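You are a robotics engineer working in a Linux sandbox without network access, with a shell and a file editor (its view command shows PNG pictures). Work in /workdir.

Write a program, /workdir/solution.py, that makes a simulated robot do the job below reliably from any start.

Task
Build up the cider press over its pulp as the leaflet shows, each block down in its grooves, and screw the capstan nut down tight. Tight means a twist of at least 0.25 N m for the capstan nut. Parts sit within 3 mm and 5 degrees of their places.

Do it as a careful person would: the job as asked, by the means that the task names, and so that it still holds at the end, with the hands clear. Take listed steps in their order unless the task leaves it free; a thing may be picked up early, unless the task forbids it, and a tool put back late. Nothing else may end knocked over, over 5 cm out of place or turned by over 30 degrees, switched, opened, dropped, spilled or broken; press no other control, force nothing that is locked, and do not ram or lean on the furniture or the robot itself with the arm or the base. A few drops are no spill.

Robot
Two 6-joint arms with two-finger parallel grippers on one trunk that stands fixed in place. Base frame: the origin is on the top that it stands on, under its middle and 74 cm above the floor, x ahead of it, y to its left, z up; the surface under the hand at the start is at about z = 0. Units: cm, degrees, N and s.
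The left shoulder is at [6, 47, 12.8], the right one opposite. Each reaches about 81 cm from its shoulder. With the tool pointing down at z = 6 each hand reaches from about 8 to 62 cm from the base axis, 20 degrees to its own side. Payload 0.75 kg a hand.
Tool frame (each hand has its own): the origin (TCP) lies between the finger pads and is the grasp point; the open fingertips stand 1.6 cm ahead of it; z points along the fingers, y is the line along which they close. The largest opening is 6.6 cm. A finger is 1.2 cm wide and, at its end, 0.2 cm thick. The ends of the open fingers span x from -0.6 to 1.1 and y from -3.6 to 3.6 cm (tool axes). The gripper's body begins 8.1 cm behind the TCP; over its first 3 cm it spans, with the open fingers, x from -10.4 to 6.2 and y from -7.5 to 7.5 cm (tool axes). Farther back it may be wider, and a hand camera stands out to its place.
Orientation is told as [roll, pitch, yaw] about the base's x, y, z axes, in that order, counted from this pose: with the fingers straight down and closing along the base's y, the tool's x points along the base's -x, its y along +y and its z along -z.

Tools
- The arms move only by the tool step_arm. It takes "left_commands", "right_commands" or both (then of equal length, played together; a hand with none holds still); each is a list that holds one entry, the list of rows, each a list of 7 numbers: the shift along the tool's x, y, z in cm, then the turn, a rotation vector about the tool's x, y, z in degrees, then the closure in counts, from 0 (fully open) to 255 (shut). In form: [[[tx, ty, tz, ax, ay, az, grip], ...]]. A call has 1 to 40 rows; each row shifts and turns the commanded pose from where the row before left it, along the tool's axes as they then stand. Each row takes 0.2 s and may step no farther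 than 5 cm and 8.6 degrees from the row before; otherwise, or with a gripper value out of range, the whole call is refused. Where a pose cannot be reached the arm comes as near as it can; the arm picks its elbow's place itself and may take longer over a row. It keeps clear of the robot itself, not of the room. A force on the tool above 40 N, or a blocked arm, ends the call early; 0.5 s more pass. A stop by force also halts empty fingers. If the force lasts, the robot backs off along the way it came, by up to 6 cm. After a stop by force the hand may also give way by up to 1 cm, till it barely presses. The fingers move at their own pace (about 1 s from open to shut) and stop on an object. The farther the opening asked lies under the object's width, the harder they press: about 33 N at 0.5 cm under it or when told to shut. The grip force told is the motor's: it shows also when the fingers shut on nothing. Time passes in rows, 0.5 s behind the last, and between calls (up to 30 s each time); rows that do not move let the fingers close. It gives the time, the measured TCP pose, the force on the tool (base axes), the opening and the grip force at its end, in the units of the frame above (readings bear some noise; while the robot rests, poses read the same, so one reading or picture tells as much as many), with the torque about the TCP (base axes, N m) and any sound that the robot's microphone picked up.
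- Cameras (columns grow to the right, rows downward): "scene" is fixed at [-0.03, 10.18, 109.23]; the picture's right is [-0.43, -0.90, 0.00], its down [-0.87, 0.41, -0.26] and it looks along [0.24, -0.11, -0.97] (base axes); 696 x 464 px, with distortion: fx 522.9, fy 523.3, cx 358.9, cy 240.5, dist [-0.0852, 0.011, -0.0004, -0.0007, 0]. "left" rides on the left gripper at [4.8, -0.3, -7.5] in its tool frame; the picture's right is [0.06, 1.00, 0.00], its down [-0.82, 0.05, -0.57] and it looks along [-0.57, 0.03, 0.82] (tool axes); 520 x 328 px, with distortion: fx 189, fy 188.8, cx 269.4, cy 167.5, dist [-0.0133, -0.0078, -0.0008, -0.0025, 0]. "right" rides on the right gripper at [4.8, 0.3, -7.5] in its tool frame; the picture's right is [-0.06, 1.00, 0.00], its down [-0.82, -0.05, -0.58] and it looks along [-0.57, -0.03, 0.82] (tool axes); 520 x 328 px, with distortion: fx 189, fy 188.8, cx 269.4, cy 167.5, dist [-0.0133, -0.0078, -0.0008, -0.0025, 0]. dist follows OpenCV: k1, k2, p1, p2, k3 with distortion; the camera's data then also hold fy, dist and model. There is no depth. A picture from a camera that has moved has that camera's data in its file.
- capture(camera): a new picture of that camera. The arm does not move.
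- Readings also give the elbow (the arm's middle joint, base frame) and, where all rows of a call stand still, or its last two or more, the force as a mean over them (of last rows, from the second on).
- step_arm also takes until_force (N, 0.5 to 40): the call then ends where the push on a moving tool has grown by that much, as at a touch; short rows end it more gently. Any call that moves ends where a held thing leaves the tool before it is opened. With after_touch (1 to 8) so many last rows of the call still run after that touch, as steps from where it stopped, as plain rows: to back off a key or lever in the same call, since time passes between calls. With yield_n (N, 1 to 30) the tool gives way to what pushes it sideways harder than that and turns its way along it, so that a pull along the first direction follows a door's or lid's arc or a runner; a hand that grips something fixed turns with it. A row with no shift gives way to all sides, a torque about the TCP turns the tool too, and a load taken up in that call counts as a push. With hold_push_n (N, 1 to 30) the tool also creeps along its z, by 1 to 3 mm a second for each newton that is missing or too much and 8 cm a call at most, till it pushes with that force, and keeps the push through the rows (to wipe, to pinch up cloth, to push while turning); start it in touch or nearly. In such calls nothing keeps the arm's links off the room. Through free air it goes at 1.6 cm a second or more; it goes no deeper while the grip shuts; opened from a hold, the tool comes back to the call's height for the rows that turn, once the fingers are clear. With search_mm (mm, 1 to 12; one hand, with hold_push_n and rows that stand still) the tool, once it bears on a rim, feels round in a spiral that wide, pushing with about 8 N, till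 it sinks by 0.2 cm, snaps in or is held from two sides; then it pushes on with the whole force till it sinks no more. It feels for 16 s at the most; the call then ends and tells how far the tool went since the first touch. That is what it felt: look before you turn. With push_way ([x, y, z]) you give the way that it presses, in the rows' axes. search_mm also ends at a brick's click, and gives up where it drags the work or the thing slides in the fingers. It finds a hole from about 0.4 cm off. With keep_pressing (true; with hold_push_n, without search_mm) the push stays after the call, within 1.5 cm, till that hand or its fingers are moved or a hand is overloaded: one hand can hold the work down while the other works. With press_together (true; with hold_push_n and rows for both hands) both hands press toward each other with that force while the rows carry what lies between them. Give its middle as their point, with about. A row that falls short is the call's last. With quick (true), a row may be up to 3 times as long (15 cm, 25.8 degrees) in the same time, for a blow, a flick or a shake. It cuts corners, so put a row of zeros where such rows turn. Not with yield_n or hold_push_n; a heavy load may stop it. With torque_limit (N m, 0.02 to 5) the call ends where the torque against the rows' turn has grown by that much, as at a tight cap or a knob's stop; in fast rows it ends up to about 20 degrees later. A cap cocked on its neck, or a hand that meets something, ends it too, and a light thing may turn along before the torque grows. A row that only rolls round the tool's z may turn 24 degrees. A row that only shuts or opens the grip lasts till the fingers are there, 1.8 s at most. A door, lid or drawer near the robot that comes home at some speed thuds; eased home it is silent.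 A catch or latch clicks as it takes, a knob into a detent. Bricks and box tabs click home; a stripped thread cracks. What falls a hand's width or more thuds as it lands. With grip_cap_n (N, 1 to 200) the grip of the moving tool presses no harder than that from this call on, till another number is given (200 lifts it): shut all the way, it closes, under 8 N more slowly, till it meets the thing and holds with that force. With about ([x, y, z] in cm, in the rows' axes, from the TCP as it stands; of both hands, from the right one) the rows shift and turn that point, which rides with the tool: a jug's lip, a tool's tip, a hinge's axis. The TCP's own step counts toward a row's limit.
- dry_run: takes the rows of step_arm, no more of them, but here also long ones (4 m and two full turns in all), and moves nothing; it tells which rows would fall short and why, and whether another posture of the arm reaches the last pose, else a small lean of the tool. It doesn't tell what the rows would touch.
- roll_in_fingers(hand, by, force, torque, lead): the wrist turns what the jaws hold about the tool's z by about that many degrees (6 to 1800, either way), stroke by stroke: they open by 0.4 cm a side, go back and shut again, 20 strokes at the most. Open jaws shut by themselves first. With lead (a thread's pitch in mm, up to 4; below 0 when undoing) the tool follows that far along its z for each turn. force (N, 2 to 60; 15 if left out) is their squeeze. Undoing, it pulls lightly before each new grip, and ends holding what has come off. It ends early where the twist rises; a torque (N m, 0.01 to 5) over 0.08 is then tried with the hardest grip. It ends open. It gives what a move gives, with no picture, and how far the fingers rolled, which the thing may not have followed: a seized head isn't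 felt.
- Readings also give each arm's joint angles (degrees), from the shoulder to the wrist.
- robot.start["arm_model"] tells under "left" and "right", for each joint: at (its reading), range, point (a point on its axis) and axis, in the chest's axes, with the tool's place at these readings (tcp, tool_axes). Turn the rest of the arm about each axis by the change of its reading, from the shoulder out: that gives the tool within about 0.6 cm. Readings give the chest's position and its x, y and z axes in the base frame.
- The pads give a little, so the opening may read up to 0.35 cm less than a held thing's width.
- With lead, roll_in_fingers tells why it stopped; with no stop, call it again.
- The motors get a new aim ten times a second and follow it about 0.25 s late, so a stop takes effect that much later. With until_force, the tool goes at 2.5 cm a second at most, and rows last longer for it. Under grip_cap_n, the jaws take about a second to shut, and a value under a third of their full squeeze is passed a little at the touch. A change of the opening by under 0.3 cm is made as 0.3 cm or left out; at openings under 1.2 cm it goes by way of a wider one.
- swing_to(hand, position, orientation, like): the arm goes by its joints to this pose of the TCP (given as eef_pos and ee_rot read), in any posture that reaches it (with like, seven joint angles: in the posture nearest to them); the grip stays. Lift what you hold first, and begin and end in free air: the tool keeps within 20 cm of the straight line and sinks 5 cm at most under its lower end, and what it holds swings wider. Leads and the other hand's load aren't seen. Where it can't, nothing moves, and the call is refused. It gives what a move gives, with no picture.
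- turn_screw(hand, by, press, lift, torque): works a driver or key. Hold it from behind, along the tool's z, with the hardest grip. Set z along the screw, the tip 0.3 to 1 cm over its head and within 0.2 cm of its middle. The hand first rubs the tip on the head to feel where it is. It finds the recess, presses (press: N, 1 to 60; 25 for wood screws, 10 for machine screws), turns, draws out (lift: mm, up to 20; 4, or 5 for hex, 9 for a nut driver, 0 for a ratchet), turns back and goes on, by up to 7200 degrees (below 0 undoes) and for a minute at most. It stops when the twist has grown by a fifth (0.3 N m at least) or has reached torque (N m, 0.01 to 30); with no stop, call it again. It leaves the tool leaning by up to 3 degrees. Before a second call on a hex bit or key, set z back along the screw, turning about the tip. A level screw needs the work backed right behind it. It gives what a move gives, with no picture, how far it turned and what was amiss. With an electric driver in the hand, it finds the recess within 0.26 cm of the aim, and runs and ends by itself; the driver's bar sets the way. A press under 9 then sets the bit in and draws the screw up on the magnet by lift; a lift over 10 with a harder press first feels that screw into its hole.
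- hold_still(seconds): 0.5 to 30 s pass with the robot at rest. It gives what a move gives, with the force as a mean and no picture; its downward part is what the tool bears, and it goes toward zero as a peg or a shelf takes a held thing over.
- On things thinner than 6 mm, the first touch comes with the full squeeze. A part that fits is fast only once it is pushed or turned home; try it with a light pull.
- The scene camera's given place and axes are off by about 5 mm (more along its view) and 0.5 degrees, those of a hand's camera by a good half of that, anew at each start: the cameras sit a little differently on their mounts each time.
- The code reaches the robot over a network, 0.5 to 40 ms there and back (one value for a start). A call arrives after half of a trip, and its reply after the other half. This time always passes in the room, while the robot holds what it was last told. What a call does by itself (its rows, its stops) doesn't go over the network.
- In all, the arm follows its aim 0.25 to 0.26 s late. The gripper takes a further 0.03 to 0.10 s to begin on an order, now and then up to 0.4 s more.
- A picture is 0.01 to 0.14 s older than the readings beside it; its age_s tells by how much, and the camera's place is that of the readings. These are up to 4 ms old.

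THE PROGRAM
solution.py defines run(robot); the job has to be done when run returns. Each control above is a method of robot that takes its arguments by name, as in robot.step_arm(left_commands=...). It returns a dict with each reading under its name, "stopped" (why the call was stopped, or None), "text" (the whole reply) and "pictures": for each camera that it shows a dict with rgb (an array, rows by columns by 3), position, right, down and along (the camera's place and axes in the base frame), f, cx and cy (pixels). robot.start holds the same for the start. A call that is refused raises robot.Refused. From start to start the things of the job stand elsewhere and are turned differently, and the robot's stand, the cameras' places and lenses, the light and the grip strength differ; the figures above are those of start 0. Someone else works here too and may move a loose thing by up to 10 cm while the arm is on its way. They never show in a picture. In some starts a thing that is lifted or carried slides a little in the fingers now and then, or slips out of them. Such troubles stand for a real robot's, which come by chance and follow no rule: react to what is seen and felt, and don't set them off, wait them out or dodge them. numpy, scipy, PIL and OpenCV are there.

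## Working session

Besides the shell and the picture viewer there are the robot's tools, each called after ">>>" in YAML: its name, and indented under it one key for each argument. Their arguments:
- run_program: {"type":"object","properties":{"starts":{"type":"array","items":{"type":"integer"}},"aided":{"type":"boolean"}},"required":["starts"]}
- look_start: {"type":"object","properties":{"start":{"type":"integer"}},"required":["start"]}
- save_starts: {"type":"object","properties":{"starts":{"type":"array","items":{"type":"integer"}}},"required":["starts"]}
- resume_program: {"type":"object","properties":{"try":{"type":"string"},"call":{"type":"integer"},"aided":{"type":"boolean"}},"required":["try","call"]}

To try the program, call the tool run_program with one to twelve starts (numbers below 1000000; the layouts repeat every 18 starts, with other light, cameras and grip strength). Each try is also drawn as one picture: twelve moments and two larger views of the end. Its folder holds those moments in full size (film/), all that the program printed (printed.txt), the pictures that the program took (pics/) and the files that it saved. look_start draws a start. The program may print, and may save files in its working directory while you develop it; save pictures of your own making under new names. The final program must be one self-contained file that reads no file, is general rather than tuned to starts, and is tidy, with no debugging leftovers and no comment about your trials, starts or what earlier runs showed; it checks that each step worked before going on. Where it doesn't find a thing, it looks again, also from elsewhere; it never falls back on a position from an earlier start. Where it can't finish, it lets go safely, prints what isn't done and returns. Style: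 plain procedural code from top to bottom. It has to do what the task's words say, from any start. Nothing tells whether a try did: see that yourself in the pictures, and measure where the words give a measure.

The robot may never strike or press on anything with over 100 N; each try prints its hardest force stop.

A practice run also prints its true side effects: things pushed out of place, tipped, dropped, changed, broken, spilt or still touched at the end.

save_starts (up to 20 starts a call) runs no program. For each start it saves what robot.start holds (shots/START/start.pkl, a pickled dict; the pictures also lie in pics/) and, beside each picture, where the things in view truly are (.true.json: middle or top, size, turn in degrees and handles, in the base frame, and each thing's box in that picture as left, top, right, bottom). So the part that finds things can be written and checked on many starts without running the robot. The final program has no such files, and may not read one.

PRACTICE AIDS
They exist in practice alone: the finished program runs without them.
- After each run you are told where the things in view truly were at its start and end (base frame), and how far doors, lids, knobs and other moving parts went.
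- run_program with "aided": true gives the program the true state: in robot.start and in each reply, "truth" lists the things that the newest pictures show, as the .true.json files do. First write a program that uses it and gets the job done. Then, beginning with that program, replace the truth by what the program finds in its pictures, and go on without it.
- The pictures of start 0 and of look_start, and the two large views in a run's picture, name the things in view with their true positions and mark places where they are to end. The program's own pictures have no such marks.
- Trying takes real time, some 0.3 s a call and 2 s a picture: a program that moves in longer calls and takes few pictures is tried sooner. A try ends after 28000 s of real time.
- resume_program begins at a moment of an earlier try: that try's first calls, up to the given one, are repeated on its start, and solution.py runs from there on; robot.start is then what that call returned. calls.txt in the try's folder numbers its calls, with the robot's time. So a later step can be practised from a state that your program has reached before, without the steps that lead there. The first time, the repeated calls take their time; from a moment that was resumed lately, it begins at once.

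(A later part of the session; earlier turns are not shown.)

View /workdir/v/a.png

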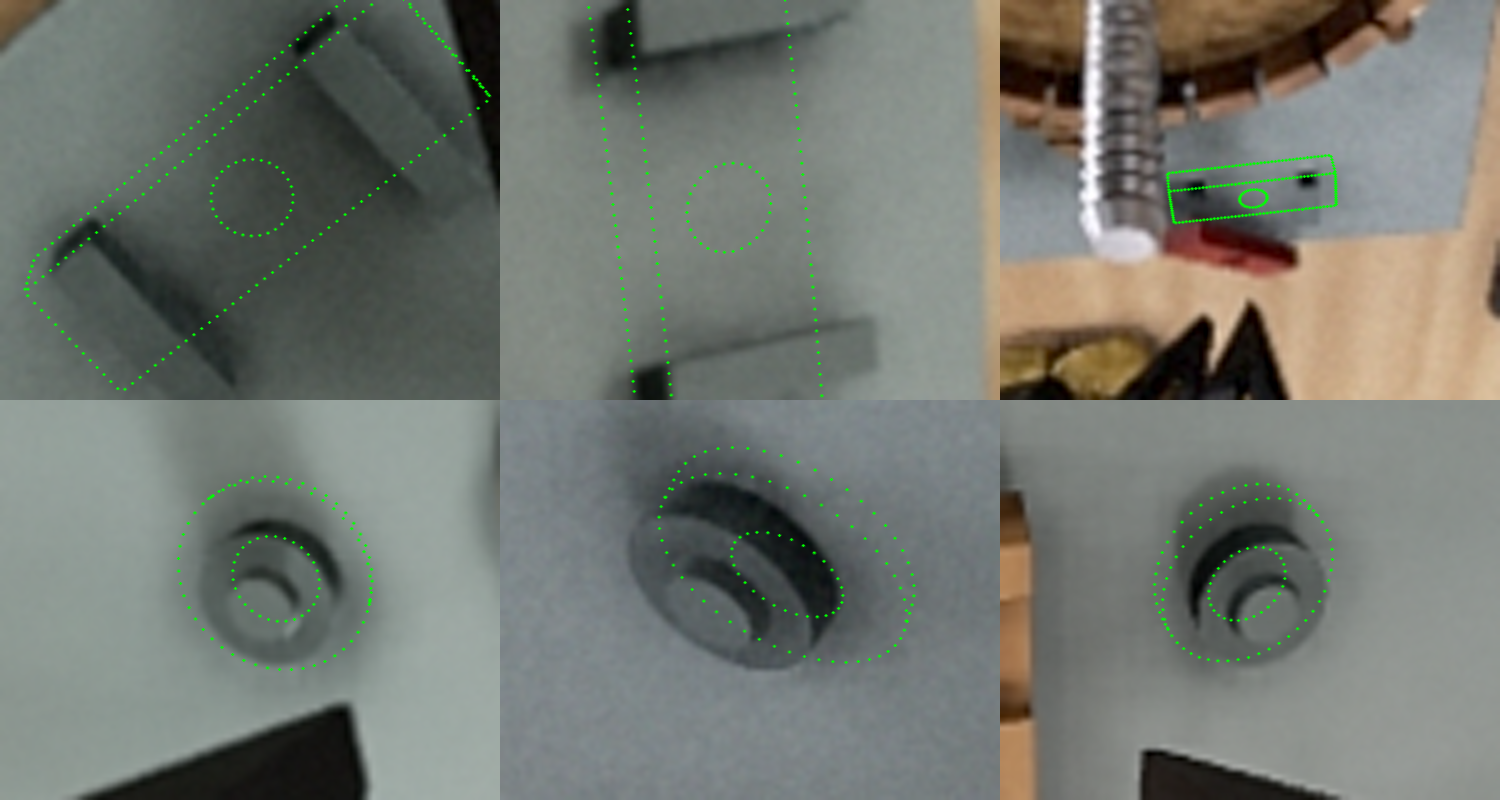

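```bash
cd /workdir/dev; wc -l geo.py kin.py parts.py see.py plan.py act.py job.py harness.py; cat geo.py kin.py parts.py
```

```text
  333 geo.py
   57 kin.py
   57 parts.py
  178 see.py
  271 plan.py
  598 act.py
  336 job.py
   44 harness.py
 1874 total
import cv2
import numpy as np
from scipy.optimize import least_squares
from scipy.sparse.csgraph import dijkstra
from scipy.spatial import ConvexHull
from scipy.spatial.transform import Rotation

# ---------------------------------------------------------------- poses (4 x 4, cm and degrees)

UP = np.array([0.0, 0.0, 1.0])
STILL = np.eye(4)


def first(pair):
    return pair[0]


def unit(v):
    return v / (np.linalg.norm(v, axis=-1, keepdims=True) + 1e-12)


def pose(at=(0, 0, 0), turn=(0, 0, 0)):
    """The pose at a point, turned by a rotation vector in degrees."""
    T = np.eye(4)
    T[:3, :3] = cv2.Rodrigues(np.radians(np.asarray(turn, float)))[0]
    T[:3, 3] = at
    return T


def shift(x=0.0, y=0.0, z=0.0):
    return pose((x, y, z))


def spin(x=0.0, y=0.0, z=0.0):
    return pose(turn=(x, y, z))


def inv(T):
    out = np.eye(4)
    out[:3, :3] = T[:3, :3].T
    out[:3, 3] = -T[:3, :3].T @ T[:3, 3]
    return out


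def apply(T, points):
    return np.asarray(points) @ T[:3, :3].T + T[:3, 3]


def six(T):
    """A pose as its shift and its rotation vector."""
    return np.r_[T[:3, 3], Rotation.from_matrix(T[:3, :3]).as_rotvec(degrees=True)]


def gap(A, B):
    """Distance and angle between two poses."""
    d = six(inv(A) @ B)
    return np.linalg.norm(d[:3]), np.linalg.norm(d[3:])


def angle(a, b):
    return np.degrees(np.arccos(np.clip(unit(np.asarray(a, float)) @ unit(np.asarray(b, float)), -1, 1)))


def wrap(a, period=360.0):
    return (a + period / 2) % period - period / 2


def heading(v):
    return np.degrees(np.arctan2(v[1], v[0]))


# ---------------------------------------------------------------- shapes, as unions of convex solids


def box(x0, x1, y0, y1, z0, z1):
    return np.array([[x, y, z] for x in (x0, x1) for y in (y0, y1) for z in (z0, z1)], float)


def prism(outline, z0, z1):
    return np.array([[x, y, z] for x, y in outline for z in (z0, z1)], float)


def arc(radius, start=0.0, end=360.0, step=15.0):
    a = np.radians(np.linspace(start, end, int(np.ceil(abs(end - start) / step)) + 1))
    return radius * np.c_[np.cos(a), np.sin(a)]


def disc(radius, z0, z1, x=0.0, step=15.0):
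    return prism(arc(radius, step=step)[:-1] + (x, 0), z0, z1)


def depth_in(shape, points):
    """How far points lie outside a shape; below 0 inside."""
    d = points @ shape['planes'][:, :3].T + shape['planes'][:, 3]
    return np.maximum.reduceat(d, shape['starts'], axis=1).min(axis=1)


def make_shape(solids, bore=None, spacing=0.2, unseen=0):
    """Planes and edge samples of a union of convex solids.

    bore is (radius, heights of its rims) of a hole along z; the last `unseen` solids give no edges.
    """
    planes, starts, samples = [], [], []
    for k, corners in enumerate(solids):
        hull = ConvexHull(corners)
        starts.append(len(planes))
        planes += list(np.unique(hull.equations.round(6) + 0.0, axis=0))
        if k >= len(solids) - unseen:
            continue
        for i, near in enumerate(hull.neighbors):
            for corner, j in enumerate(near):
                n1, n2 = hull.equations[i, :3], hull.equations[j, :3]
                if j > i and n1 @ n2 < 0.99999:
                    a, b = corners[np.delete(hull.simplices[i], corner)]
                    count = max(1, round(np.linalg.norm(b - a) / spacing))
                    samples += [np.r_[a + (b - a) * (s + 0.5) / count, unit(b - a), n1, n2] for s in range(count)]
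    corners = np.vstack(solids)
    shape = {'planes': np.array(planes), 'starts': np.array(starts), 'solids': solids, 'corners': corners,
             'low': corners.min(axis=0), 'high': corners.max(axis=0)}
    shape['middle'] = (shape['low'] + shape['high']) / 2
    if not samples:
        return shape
    inside = np.random.default_rng(0).uniform(shape['low'], shape['high'], (600, 3))
    shape['core'] = inside[(depth_in(shape, inside) < -0.2) & (np.hypot(*inside[:, :2].T) > bool(bore))][:40]
    samples = np.array(samples)
    across = np.cross(samples[:, 3:6], samples[:, 6:9])
    filled = sum(depth_in(shape, samples[:, :3] + 0.06 * (np.cos(a) * samples[:, 6:9] + np.sin(a) * across)) < 0
                 for a in np.radians(np.arange(22.5, 360, 45)))
    smooth = np.sum(samples[:, 6:9] * samples[:, 9:12], axis=1) > 0.9
    samples = samples[np.where(smooth, filled < 6, (filled != 4) & (filled < 8))]
    if bore:
        samples = samples[np.hypot(samples[:, 0], samples[:, 1]) > bore[0]]
        ring = np.array([[x, y, z, -y / bore[0], x / bore[0], 0, 0, 0, 1, 1, 0, 0]
                         for x, y in arc(bore[0], step=12)[:-1] for z in bore[1]])
        samples = np.vstack([samples, ring[depth_in(shape, ring[:, :3]) < 0.01]])
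    shape.update(points=samples[:, :3], along=samples[:, 3:6], face1=samples[:, 6:9], face2=samples[:, 9:12])
    shape['smooth'] = np.sum(shape['face1'] * shape['face2'], axis=1) > 0.9
    return shape


def hidden_by(shape, eye, points, margin=-0.02):
    """Which points the shape, grown by the margin, hides from the eye (all in the shape's frame)."""
    planes = shape['planes']
    at_eye = planes[:, :3] @ eye + planes[:, 3] - margin
    rate = (points - eye) @ planes[:, :3].T
    rate[np.abs(rate) < 1e-9] = 1e-9
    t = -at_eye / rate
    enter = np.maximum.reduceat(np.where(rate < 0, t, 0.0), shape['starts'], axis=1)
    leave = np.minimum.reduceat(np.where(rate > 0, t, 1.0), shape['starts'], axis=1)
    return (np.maximum(enter, 0) < np.minimum(leave, 1)).any(axis=1)


# ---------------------------------------------------------------- pictures

PAD = 60                    # pixels round the edge maps


def make_view(picture):
    """A picture with its lens and the camera's pose as it is read."""
    T = np.eye(4)
    T[:3, :3] = Rotation.from_matrix(np.c_[picture['right'], picture['down'], picture['along']]).as_matrix()
    T[:3, 3] = picture['position']
    rgb = np.asarray(picture['rgb'], np.float32)
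    tone = cv2.GaussianBlur(np.sqrt(rgb + 12.0) * 16.0, (0, 0), 0.6)
    return {'rgb': rgb, 'tone': tone, 'read': T, 'pose': T, 'dist': np.asarray(picture.get('dist', np.zeros(5)), float),
            'f': np.array([picture['f'], picture.get('fy', picture['f'])]),
            'c': np.array([picture['cx'], picture['cy']])}


def project(view, points):
    """Pixels of points in the camera's frame."""
    z = np.maximum(points[..., 2], 0.5)
    x, y = np.clip(points[..., 0] / z, -2, 2), np.clip(points[..., 1] / z, -2, 2)
    k1, k2, p1, p2, k3 = view['dist']
    r2 = np.minimum(x * x + y * y, 3.3)
    bend = 1 + r2 * (k1 + r2 * (k2 + r2 * k3))
    u = x * bend + 2 * p1 * x * y + p2 * (r2 + 2 * x * x)
    v = y * bend + p1 * (r2 + 2 * y * y) + 2 * p2 * x * y
    return np.stack([u, v], axis=-1) * view['f'] + view['c']


def in_picture(view, pixels, border=2):
    h, w = view['rgb'].shape[:2]
    return (pixels >= border).all(axis=-1) & (pixels[..., 0] < w - 1 - border) & (pixels[..., 1] < h - 1 - border)


def read_at(image, pixels):
    flat = pixels.reshape(-1, pixels.shape[-2], 2).astype(np.float32)
    values = cv2.remap(image, flat, None, cv2.INTER_LINEAR, borderMode=cv2.BORDER_REPLICATE)
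    return values.reshape(pixels.shape[:-1] + image.shape[2:])


def seen_edges(view, shape, T, screens=()):
    """The edge samples of a shape at T (camera's frame) that show: points, pixels and normals in the picture.

    screens lists (shape, pose, margin) of what may stand in front.
    """
    eye = inv(T)[:3, 3]
    sight = eye - shape['points']
    front1, front2 = np.sum(shape['face1'] * sight, axis=1) > 0, np.sum(shape['face2'] * sight, axis=1) > 0
    keep = np.where(shape['smooth'], front1 != front2, front1 | front2)
    points, along = shape['points'][keep], shape['along'][keep]
    placed = apply(T, points)
    keep = in_picture(view, project(view, placed)) & (placed[:, 2] > 1)
    points, along = points[keep], along[keep]
    keep = ~hidden_by(shape, eye, points)
    for other, S, margin in screens:
        keep &= ~hidden_by(other, inv(S)[:3, 3], apply(inv(S) @ T, points), margin)
    points, along = points[keep], along[keep]
    pixels = project(view, apply(T, points))
    tangent = unit(project(view, apply(T, points + 0.02 * along)) - pixels)
    return points, pixels, np.c_[-tangent[:, 1], tangent[:, 0]]


def edge_profiles(view, pixels, normals, span):
    """The strength of the picture's edges along each normal, every half pixel."""
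    steps = np.arange(-span - 1, span + 1.01, 0.5)
    line = pixels[:, None] + steps[None, :, None] * normals[:, None]
    side = np.c_[normals[:, 1], -normals[:, 0]][:, None]
    tone = sum(read_at(view['tone'], line + s * side) for s in (-1.5, 0, 1.5)) / 3
    step = tone[:, 2:] - tone[:, :-2]
    grey = step.mean(axis=2, keepdims=True)
    return steps[1:-1], np.sqrt(grey[..., 0] ** 2 + 4 * np.mean((step - grey) ** 2, axis=2))


def edge_peaks(view, pixels, normals, span, count=4):
    """The places of the strongest edges along each normal and how far to trust them."""
    steps, strength = edge_profiles(view, pixels, normals, span)
    left, mid, right = strength[:, :-2], strength[:, 1:-1], strength[:, 2:]
    peak = np.where((mid > left) & (mid >= right), mid, 0)
    place = steps[1:-1] + 0.25 * np.clip((left - right) / np.minimum(left - 2 * mid + right, -1e-6), -1, 1)
    order = np.argsort(-peak, axis=1)[:, :count]
    peak = np.take_along_axis(peak, order, axis=1)
    return np.take_along_axis(place, order, axis=1), peak ** 2 / (peak ** 2 + 36)


def fit(view, shape, T, stiff, screens=(), spans=(8, 5, 3, 2), prior=None):
    """Moves a shape (pose T in the camera's frame) onto the picture's edges, held to the prior by a stiffness.

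    Gives the pose, the share of its edges that was found, their number and the information matrix.
    """
    prior = T if prior is None else prior
    found, info = np.zeros(1), np.zeros((6, 6))
    for span in spans:
        points, pixels, normals = seen_edges(view, shape, T, screens)
        if len(points) < 12:
            return T, 0.0, 0, np.zeros((6, 6))
        places, trust = edge_peaks(view, pixels, normals, span)
        for width in span * np.array([0.6, 0.45, 0.35, 0.3]):
            placed = apply(T, points)
            off = places - np.sum((project(view, placed) - pixels) * normals, axis=1)[:, None]
            weight = trust * np.exp(-0.5 * (off / width) ** 2)
            found = weight.max(axis=1)
            error = np.sum(weight * off, axis=1) / (weight.sum(axis=1) + 1e-9)
            pull = normals * view['f'] / placed[:, 2:]
            pull = np.c_[pull, -np.sum(pull * placed[:, :2], axis=1) / placed[:, 2]] @ T[:3, :3]
            J = np.c_[pull, np.radians(np.cross(points, pull))]
            weighted = J.T * found / (8 * width ** 2)
            info = weighted @ J
            move = np.linalg.solve(info + stiff, weighted @ error - stiff @ six(inv(prior) @ T))
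            T = T @ pose(move[:3], move[3:])
    return T, float(found.mean()), len(found), info


def edge_maps(view):
    """For eight directions of the normal, how much each pixel looks like an edge."""
    if 'maps' not in view:
        dx, dy = (cv2.Sobel(view['tone'], cv2.CV_32F, *order, scale=1 / 8) for order in ((1, 0), (0, 1)))
        strength = []
        for a in np.radians(np.arange(0, 180, 22.5)):
            step = dx * np.float32(np.cos(a)) + dy * np.float32(np.sin(a))
            grey = step.mean(axis=2)
            strength.append(np.sqrt(grey ** 2 + 4 * np.mean((step - grey[..., None]) ** 2, axis=2)))
        clean = [np.maximum(strength[k] - 1.5 * strength[k - 4], 0) ** 2 for k in range(8)]
        view['maps'] = np.array([cv2.copyMakeBorder(cv2.GaussianBlur(m / (m + 16), (0, 0), 1.0), *[PAD] * 4,
                                                    cv2.BORDER_CONSTANT, value=0.1) for m in clean])
    return view['maps']


def maps_for(maps, normals):
    return [maps[k] for k in np.round(np.arctan2(normals[:, 1], normals[:, 0]) * 8 / np.pi).astype(int) % 8]


def slide(maps, corners, rows, columns):
    """The mean of windows cut from padded maps, each map with its own corner."""
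    corners = np.round(corners[:, :2]).astype(int) + PAD
    return sum(m[y:y + rows, x:x + columns] for m, (x, y) in zip(maps, corners)) / len(corners)


def locate(view, shape, T, stiff, screens, reach, moves=(STILL,)):
    """Like fit, but first slides the shape over the picture by up to reach cm, after each of some moves."""
    depth = np.linalg.norm(apply(T, shape['middle']))
    reach = int(min(PAD, reach * view['f'][0] / max(depth, 8)))
    starts = []
    for guess in (T @ move for move in moves):
        points, pixels, normals = (a[::len(a) // 250 + 1] for a in seen_edges(view, shape, guess, screens))
        if len(points) >= 12:
            score = slide(maps_for(edge_maps(view), normals), pixels - reach, 2 * reach + 1, 2 * reach + 1)
            tops = np.argwhere(score == cv2.dilate(score, np.ones((7, 7))))
            away = np.median(apply(guess, points)[:, 2]) / view['f'][0]
            starts += [(score[y, x], shift((x - reach) * away, (y - reach) * away) @ guess) for y, x in tops]
    starts = [T] + [start for _, start in sorted(starts, key=lambda start: -start[0])[:3]]
    fits = [fit(view, shape, start, stiff, screens, prior=T) for start in starts]
    moves = [six(inv(T) @ found[0]) for found in fits]
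    return fits[np.argmax([found[1] - 0.002 * move @ stiff @ move for found, move in zip(fits, moves)])]


def carried_over(T):
    """Turns a small move of a frame into the move that it gives the pose T in it, in T's own axes."""
    A = np.kron(np.eye(2), T[:3, :3].T)
    A[:3, 3:] = T[:3, :3].T @ np.radians(np.cross(np.eye(3), T[:3, 3])).T
    return A


def stiffness(slack, T=STILL):
    """The information on a pose T in a frame that may be off by so much along and about the frame's axes."""
    A = carried_over(T)
    return np.linalg.inv(A @ np.diag(np.square(slack)) @ A.T)


def reconcile(poses, slacks, sightings):
    """The poses of cameras and things that agree best with all sightings (camera, thing, pose, information)."""
    best = list(poses)
    for _ in range(3):
        H = np.diag(1 / np.concatenate(slacks) ** 2)
        pull = H @ np.concatenate([six(inv(now) @ T) for now, T in zip(best, poses)])
        for camera, thing, T, info in sightings:
            now = inv(best[camera]) @ best[thing]
            J = np.zeros((6, len(pull)))
            J[:, 6 * thing:6 * thing + 6], J[:, 6 * camera:6 * camera + 6] = np.eye(6), -carried_over(now)
            H, pull = H + J.T @ info @ J, pull + J.T @ info @ six(inv(now) @ T)
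        best = [T @ pose(move[:3], move[3:]) for T, move in zip(best, np.linalg.solve(H, pull).reshape(-1, 6))]
    return best
from geo import *

# ---------------------------------------------------------------- the arms' kinematics

HANDS = ('left', 'right')
TOOL_DOWN = np.diag([-1.0, 1.0, -1.0, 1.0])


def read_tool(reply, hand):
    T = np.eye(4)
    T[:3, :3] = Rotation.from_euler('xyz', reply[hand + '_ee_rot'], degrees=True).as_matrix()
    T = T @ TOOL_DOWN
    T[:3, 3] = reply[hand + '_eef_pos']
    return T


def read_links(start, hand):
    """The shoulder's place and the lengths of upper arm, forearm and hand."""
    model = start['arm_model'][hand]
    shoulder, elbow, wrist = (np.array(model['point'][i]) for i in (1, 3, 5))
    chest = np.array(start['chest position']) + shoulder @ np.array(start['chest axes'])
    return {'shoulder': chest, 'upper': np.linalg.norm(elbow - shoulder), 'fore': np.linalg.norm(wrist - elbow),
            'hand': np.linalg.norm(model['tcp'] - wrist)}


def forearm_frame(arm, q):
    """At the wrist, with z along the forearm and y along the elbow's axis."""
    turned = pose(arm['shoulder'], (0, 0, q[0]))
    return turned @ spin(y=q[1]) @ shift(z=arm['upper']) @ spin(y=q[2]) @ shift(z=arm['fore'])


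def tool_at(arm, q):
    return forearm_frame(arm, q) @ spin(z=q[3]) @ spin(y=q[4]) @ spin(z=q[5]) @ shift(z=arm['hand'])


def joints_for(arm, T):
    """Waist, shoulder, elbow, forearm roll, wrist bend and tool roll for a tool pose, the elbow up."""
    d = T[:3, 3] - arm['hand'] * T[:3, 2] - arm['shoulder']
    a, b, span = arm['upper'], arm['fore'], np.linalg.norm(d)
    bend = np.arccos(np.clip((span ** 2 - a * a - b * b) / (2 * a * b), -1, 1))
    rise = np.arctan2(np.hypot(d[0], d[1]), d[2]) - np.arctan2(b * np.sin(bend), a + b * np.cos(bend))
    q = np.r_[heading(d), np.degrees([rise, bend]), 0, 0, 0]
    R = forearm_frame(arm, q)[:3, :3].T @ T[:3, :3]
    q[3:] = np.degrees([np.arctan2(R[1, 2], R[0, 2]), np.arccos(np.clip(R[2, 2], -1, 1)), np.arctan2(R[2, 1], -R[2, 0])])
    return q


def rows_between(poses, grip):
    steps = [six(inv(A) @ B) for A, B in zip(poses, poses[1:])]
    return [[*map(float, step), int(grip)] for step in steps]


def straight(A, B, pace=3.0, turn=7.0):
    """Poses from A (left out) to B along a straight line."""
    d = six(inv(A) @ B)
    count = int(max(1, np.ceil(np.linalg.norm(d[:3]) / pace), np.ceil(np.linalg.norm(d[3:]) / turn)))
    return [A @ pose(d[:3] * k / count, d[3:] * k / count) for k in range(1, count + 1)]
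from geo import *

# ---------------------------------------------------------------- the parts of the kit (cm)

BOARD_TOP = 1.1
STAND = 1.0                 # the height of the stands under the bar and the collar
RIM = 13.7                  # the staves' tops over the board; the press's frame lies there, on the spindle
PULP, SPINDLE_TOP, SPINDLE = -1.2, 7.9, 0.68
PLATE_FLOOR, PLATE_TOP, KNOB_X, KNOB_TOP = 1.3, 1.8, 5.6, 3.5
GROOVE = 3.3                # from the spindle to the middle of a block
NOTCH_FLOOR = 2.0
SHEET = shift(z=0.2) @ spin(y=-62) @ shift(x=14.85)     # the middle of the leaflet, seen from the middle of its foot


def plate_strip(x0, y0, y1, radius=7.05):
    """The outline of a half plate beyond x0, between y0 and y1."""
    y0, y1 = np.clip([y0, y1], -np.sqrt(radius ** 2 - x0 ** 2), np.sqrt(radius ** 2 - x0 ** 2))
    return np.vstack([arc(radius, *np.degrees(np.arcsin([y0 / radius, y1 / radius])), 4), [[x0, y0], [x0, y1]]])


def notched_block(half, teeth):
    return [box(-half, half, -1, 1, 0, NOTCH_FLOOR)] + [box(a, b, -1, 1, NOTCH_FLOOR, 2.6) for a, b in teeth]


SHAPES = {
    'half plate': make_shape([prism(plate_strip(0.25, -8, 8), 0, PLATE_FLOOR), disc(0.7, PLATE_TOP, KNOB_TOP, KNOB_X)]
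                             + [prism(plate_strip(*strip), PLATE_FLOOR, PLATE_TOP)
                                for strip in ((0.25, -8, -4.4), (0.95, -2.2, 2.2), (0.25, 4.4, 8))],
                             bore=(0.92, [PLATE_FLOOR]), spacing=0.25),
    'long block': make_shape(notched_block(5.2, [(-5.2, -4.4), (-2.2, 2.2), (4.4, 5.2)])),
    'dark block': make_shape(notched_block(4.8, [(-4.8, -1.5), (1.5, 4.8)])),
    'thrust bar': make_shape([box(-4.6, 4.6, -1.4, 1.4, 0, 1.2)], bore=(0.77, [0, 1.2])),
    'collar': make_shape([disc(1.6, 0, 0.6, step=7.5)], bore=(0.72, [0, 0.6])),
    'nut': make_shape([disc(1.55, 0, 2.4), box(-2.9, 2.9, -0.47, 0.47, 0.65, 2.39),
                       box(-0.47, 0.47, -2.9, 2.9, 0.65, 2.39)], bore=(0.75, [0, 2.4]), spacing=0.15),
    'press': make_shape([apply(spin(z=15 * k), box(7.28, 8.02, -0.84, 0.84, -8, 0)) for k in range(24)]
                        + [np.vstack([disc(SPINDLE, PULP, SPINDLE_TOP - 0.3), disc(0.45, PULP, SPINDLE_TOP)]),
                           box(-0.15, 0.15, 5.87, 7.28, PULP, 0), box(-0.15, 0.15, -7.28, -5.87, PULP, 0),
                           disc(8.22, -2.42, -1.2, step=6), disc(9.8, -11, -9.9, step=6), disc(7.33, -8, PULP, step=7.5)],
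                        spacing=0.3, unseen=1),
    'board': make_shape([box(-15, 15, -40, 40, -BOARD_TOP, 0)], spacing=0.7),
    'leaflet': make_shape([apply(SHEET, solid) for solid in (box(-14.85, 14.85, -21, 21, -0.6, 0), box(-14, -5.1, -20.2, 0, 0, 0.1),
                                                             box(3.8, 12.7, -20.2, 20.2, 0, 0.1), disc(3.05, 0, 0.1) - (9.7, 10.1, 0))], spacing=0.6),
}
PRESS_HULL = make_shape([disc(8.3, -11, 0), disc(10, -RIM, -9.8), box(-12.5, -9, -1.5, 1.5, -RIM, -9.8),
                         disc(SPINDLE, 0, SPINDLE_TOP, step=30)], unseen=4)
LEAFLET = make_shape([np.vstack([box(-0.4, 19.3, -21, 21, 0, 0.1), box(13.5, 19.3, -21, 21, 26.4, 26.5)])], unseen=1)
MAST = make_shape([disc(5.5, 0, 5, step=45), np.vstack([disc(3, 5, 6, step=45), disc(3, 59, 60, -16, 45)])], unseen=2)
TRUNK = make_shape([disc(4, 0, 70, step=45)], unseen=1)     # the room that the arms are kept out of
ARM_BASE = make_shape([disc(10.5, 0, 2.5, step=45), disc(6.5, 2.5, 10, step=45)], unseen=2)
COUNT = {'half plate': 2, 'long block': 2, 'dark block': 2, 'thrust bar': 1, 'collar': 1, 'nut': 1}
LEVEL = {'half plate': -1.12}
LEVEL['long block'] = LEVEL['half plate'] + PLATE_FLOOR
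LEVEL['dark block'] = LEVEL['long block'] + NOTCH_FLOOR
LEVEL['thrust bar'] = LEVEL['dark block'] + NOTCH_FLOOR
LEVEL['collar'] = LEVEL['thrust bar'] + 1.2
LEVEL['nut'] = LEVEL['collar'] + 0.6
```

```bash
cd /workdir/dev; cat see.py
```

```text
from parts import *

# ---------------------------------------------------------------- finding things in a picture

# a part's lightness, warmth and greenness beside the board's, and how much they vary
HUES = {'half plate': ((0.05, 0.62, 0.01), (0.35, 0.16, 0.05)), 'long block': ((-0.35, 0.9, 0.0), (0.4, 0.18, 0.05)),
        'dark block': ((-1.25, 0.85, -0.09), (0.65, 0.25, 0.06)), 'thrust bar': ((-0.85, 1.35, -0.6), (0.6, 0.4, 0.22)),
        'collar': ((-0.7, 1.3, 0.24), (0.55, 0.4, 0.1)), 'nut': ((-1.55, 0.05, -0.06), (0.65, 0.2, 0.07)),
        'leaflet': ((0.45, 0.13, -0.04), (0.25, 0.12, 0.06))}
BLOCKS = ('long block', 'dark block')
SYMMETRY = {'half plate': 360, 'collar': 1, 'nut': 90}
FOUND = 0.28                # the least score of a part that counts as found


def hues(view):
    """Each pixel's lightness, warmth and greenness, on a log scale."""
    if 'hues' not in view:
        r, g, b = np.log(cv2.GaussianBlur(view['rgb'], (0, 0), 0.8) + 8).transpose(2, 0, 1)
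        view['hues'] = np.dstack([(r + g + b) / 3, r - b, g - (r + b) / 2])
    return view['hues']


def likeness(values, kind, tint):
    usual, spread = HUES[kind]
    return np.float32(1 / (1 + np.sum(((values - tint - usual) / spread) ** 2, axis=-1) / 6) ** 2)


def in_sight(view, points, screens=()):
    """The pixels of points in the base frame, and which of them are in the picture and behind no screen."""
    seen = apply(inv(view['pose']), points)
    pixels = project(view, seen)
    clear = in_picture(view, pixels) & (seen[..., 2] > 3)
    for shape, S, margin in screens:
        clear[clear] = ~hidden_by(shape, inv(S)[:3, 3], apply(inv(S), seen[clear]), margin)
    return pixels, clear


def board_tint(view, board, otherwise=None):
    """The board's hue in a picture, by which the light and the camera's colour cast are told."""
    pixels, clear = in_sight(view, apply(board, [(x, y, 0) for x in range(-13, 14) for y in range(-38, 39) if np.hypot(x, y) > 11]))
    values = read_at(hues(view), pixels[None])[0]
    values = values[clear & (values[:, 0] > 4.1) & (values[:, 1] < 0.35)]
    return np.median(values, axis=0) if len(values) > 100 else otherwise


def find_panel(view, alike, frame, half, xs, ys, turns):
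    """The pose on the table at which a rectangle, in a frame that rides with it, stands out most in a map."""
    ring = np.array([(a, b) for a in np.linspace(-1, 1, 9) for b in np.linspace(-1, 1, 9) if 1 in (abs(a), abs(b))])
    marks = apply(frame, np.c_[np.vstack([ring * (np.array(half) - 1.3), ring * (np.array(half) + 1.3)]), np.zeros(64)])
    places, choices = np.array([(x, y, 0) for x in xs for y in ys]), []
    for turn in turns:
        pixels, clear = in_sight(view, apply(spin(z=turn), marks) + places[:, None])
        score = np.where(clear, read_at(alike, pixels), 0.5) @ np.repeat([1, -1], 32)
        choices.append((score.max(), pose(places[score.argmax()], (0, 0, turn))))
    return max(choices, key=first)[1]


def find_stand(view):
    """The poses of the board, the press and the leaflet in the scene's picture, or None where one does not show."""
    light, warm = hues(view)[..., 0], hues(view)[..., 1]
    board = find_panel(view, (1 - warm) * (light > 4), shift(z=BOARD_TOP), (15, 40), np.arange(18, 56, 1.5),
                       np.arange(-30, 30, 1.5), range(-45, 46, 3)) @ shift(z=BOARD_TOP)
    flat = locate(view, SHAPES['board'], inv(view['pose']) @ board, stiffness([1.5, 1.5, 0.7, 0.5, 0.5, 2]), [], 2.5)
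    tub = locate(view, SHAPES['press'], flat[0] @ shift(z=RIM), stiffness([3, 3, 0.2, 0.5, 0.5, 0.3]), [], 8)
    sightings = [(0, 1, flat[0], flat[3]), (0, 2, tub[0], tub[3]), (1, 2, shift(z=RIM), stiffness([3, 3] + [0.01] * 4))]
    standing = (9, 9, 0.01, 0.01, 0.01, 9)
    view['pose'], board, press = reconcile([view['pose'], board, board @ shift(z=RIM)], [[0.6] * 6, standing, standing], sightings)
    tint = board_tint(view, board)
    if tint is None or min(flat[1], tub[1]) < 0.4:
        return None
    leaflet = find_panel(view, likeness(hues(view), 'leaflet', tint), SHEET, (14.9, 21), range(35, 75), range(-40, 40), range(-32, 33, 4))
    sheet = locate(view, SHAPES['leaflet'], inv(view['pose']) @ leaflet, stiffness([1, 1, 0.1, 0.2, 0.2, 2]), [], 1.5)
    return (board, press, view['pose'] @ sheet[0]) if sheet[1] > 0.25 else None


def ground_at(board, points, margin=0.0):
    return BOARD_TOP * (np.abs(apply(inv(board), points)[..., :2]) + margin < (15, 40)).all(axis=-1)


def lying(kind, roll):
    """A part rolled about its length, with its middle over the origin and its foot on the ground."""
    R = spin(x=roll) @ shift(*-SHAPES[kind]['middle'])
    return shift(z=-apply(R, SHAPES[kind]['corners'])[:, 2].min()) @ R


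def from_above(view, centre, half, height, cell, screens):
    """A picture redrawn on a level plane: the plane's points, their hues and edge maps, and which of them show."""
    xs, ys = (c + np.arange(-h, h, cell) for c, h in zip(centre, half))
    points = np.dstack([*np.meshgrid(xs, ys), np.full((len(ys), len(xs)), height)])
    pixels = in_sight(view, points)[0]
    clear = cv2.resize(np.float32(in_sight(view, points[1::4, 1::4], screens)[1]), (len(xs), len(ys))) > 0.6
    maps = edge_maps({'tone': read_at(view['tone'], pixels)})
    maps[:, PAD:-PAD, PAD:-PAD][:, ~clear] = 0.15
    return {'points': points, 'cell': cell, 'hues': read_at(hues(view), pixels), 'maps': maps, 'clear': clear}


def top_of(kind, roll):
    """The height of the main face that a lying part turns upward."""
    return PLATE_TOP if kind == 'half plate' else apply(lying(kind, roll), SHAPES[kind]['corners'])[:, 2].max()


def match_top(plane, kind, roll, tint):
    """For each point of a plane: how well the outline and hue of a part's top match there, and at which heading."""
    shape, size = SHAPES[kind], plane['clear'].shape
    alike = np.pad(np.where(plane['clear'], likeness(plane['hues'], kind, tint), np.float32(0.25)), PAD)
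    T, best, turns = lying(kind, roll), np.zeros(size), np.zeros(size)
    level = (np.abs(apply(T, shape['points'])[:, 2] - top_of(kind, roll) + 0.2) < 0.45) & (np.abs(shape['along'] @ T[2, :3]) < 0.1)
    outline = np.random.default_rng(0).permutation(np.flatnonzero(level))[:80]
    for turn in np.arange(0, 360 if roll else SYMMETRY.get(kind, 180), 6):
        T = spin(z=turn) @ lying(kind, roll)
        maps = maps_for(plane['maps'], np.cross(shape['along'][outline] @ T[:3, :3].T, UP))
        score = slide(maps, apply(T, shape['points'][outline]) / plane['cell'], *size)
        score *= np.sqrt(slide([alike] * 40, apply(T, shape['core']) / plane['cell'], *size))
        turns[score > best], best = turn, np.maximum(score, best)
    return best, turns


def support(view, shape, T, screens):
    """How a picture bears out a shape's edges, each stretch of the picture counted once.

    Gives the evidence for the shape, and the share of its edges that shows on its weakest side and slant.
    """
    _, pixels, normals = seen_edges(view, shape, T, screens)
    if len(pixels) < 30:
        return -np.inf, 0.0
    places, trust = edge_peaks(view, pixels, normals, 2)
    found, ways = (trust * np.exp(-0.5 * (places / 0.8) ** 2)).max(axis=1), arc(1, step=22.5).T
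    weight = 1 / np.sum(np.exp(-np.sum((pixels[:, None] - pixels) ** 2, axis=2) / 8) * (normals @ normals.T) ** 2, axis=1)
    groups = (pixels - pixels.mean(axis=0)) @ ways > 0, (normals @ ways) ** 2
    return weight @ (found - 0.35), np.sqrt(np.prod([((weight * found) @ group / (weight @ group)).min() for group in groups]))


def rolled_over(kind, T):
    """A part's pose, and its pose the other way up unless that makes no difference."""
    centre = shift(*SHAPES[kind]['middle'])
    return [T] + [T @ centre @ spin(x=180) @ inv(centre)] * (kind not in ('thrust bar', 'collar'))


def examine(view, kind, guesses, tint, screens):
    """The loose part that best explains the picture near one of the guesses, level or tilted, with a score."""
    shape, choices = SHAPES[kind], []
    most = np.minimum(np.degrees(2 / (shape['high'] - shape['low'])[1::-1]), 20)
    for T in (T for guess in guesses for T in rolled_over(kind, guess)):
        local = inv(pose(apply(T, shape['middle']), (0, 0, heading(T[:3, 0])))) @ T
        tilts = [STILL] + [inv(local) @ spin(*most * way) @ local for way in arc(1, step=90 if kind != 'nut' else 45)[:-1]]
        found = locate(view, shape, inv(view['pose']) @ T, stiffness((0.8, 0.8, 0.5, *0.6 * most, 5), local), screens, 0.8, tilts)
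        odds, share = support(view, shape, found[0], screens)
        choices.append((odds - 1.5 * (T[2, 2] < -0.5), view['pose'] @ found[0], share))
    _, T, share = max(choices, key=first)
    pixels, clear = in_sight(view, apply(T, shape['core']), screens)
    alike = np.where(clear, likeness(read_at(hues(view), pixels[None])[0], kind, tint), 0.1)
    return {'kind': kind, 'pose': T, 'placed': False, 'score': share * np.sqrt(alike.mean())}


def find_parts(view, kinds, board, centre, half, tint, screens):
    """The loose parts of some kinds that a picture may show on a patch of the table."""
    eye, found = view['pose'][:3, 3], []
    cell = np.clip(1.5 * np.linalg.norm(eye - (*centre, 2)) / view['f'][0], 0.16, 0.25)
    planes = [from_above(view, centre, half, height, cell, screens) for height in (2.3, 3.4)]
    around = np.ones((int(6 / cell) | 1,) * 2)
    for kind in kinds:
        matches = []
        for roll in (0, 90)[:1 + (kind in BLOCKS)]:
            top = top_of(kind, roll)
            grounds = ground_at(board, planes[0]['points']) + 0.6 * (top < 1.5)
            high = grounds + top > 2.85
            (score, turns), (score2, turns2) = (match_top(plane, kind, roll, tint) for plane in planes)
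            points = np.where(high[..., None], planes[1]['points'], planes[0]['points'])
            feet = eye + (points - eye) * ((grounds + top - eye[2]) / (points[..., 2] - eye[2]))[..., None] - top * UP
            matches.append((np.where(high, score2, score), np.where(high, turns2, turns), feet, roll))
        best = np.max([match[0] for match in matches], axis=0)
        tops = np.argwhere((best == cv2.dilate(best, around)) & (best > 0.2) & planes[0]['clear'])
        for y, x in sorted(tops, key=lambda top: -best[tuple(top)])[:2 * COUNT[kind] + 1]:
            near = np.linalg.norm(planes[0]['points'] - planes[0]['points'][y, x], axis=2) < 3
            spots = [np.unravel_index(np.argmax(score * near), near.shape) for score, *_ in matches]
            guesses = [pose(feet[at], (0, 0, turns[at])) @ lying(kind, roll) for at, (_, turns, feet, roll) in zip(spots, matches)]
            found.append(examine(view, kind, guesses, tint, screens))
    return found
```

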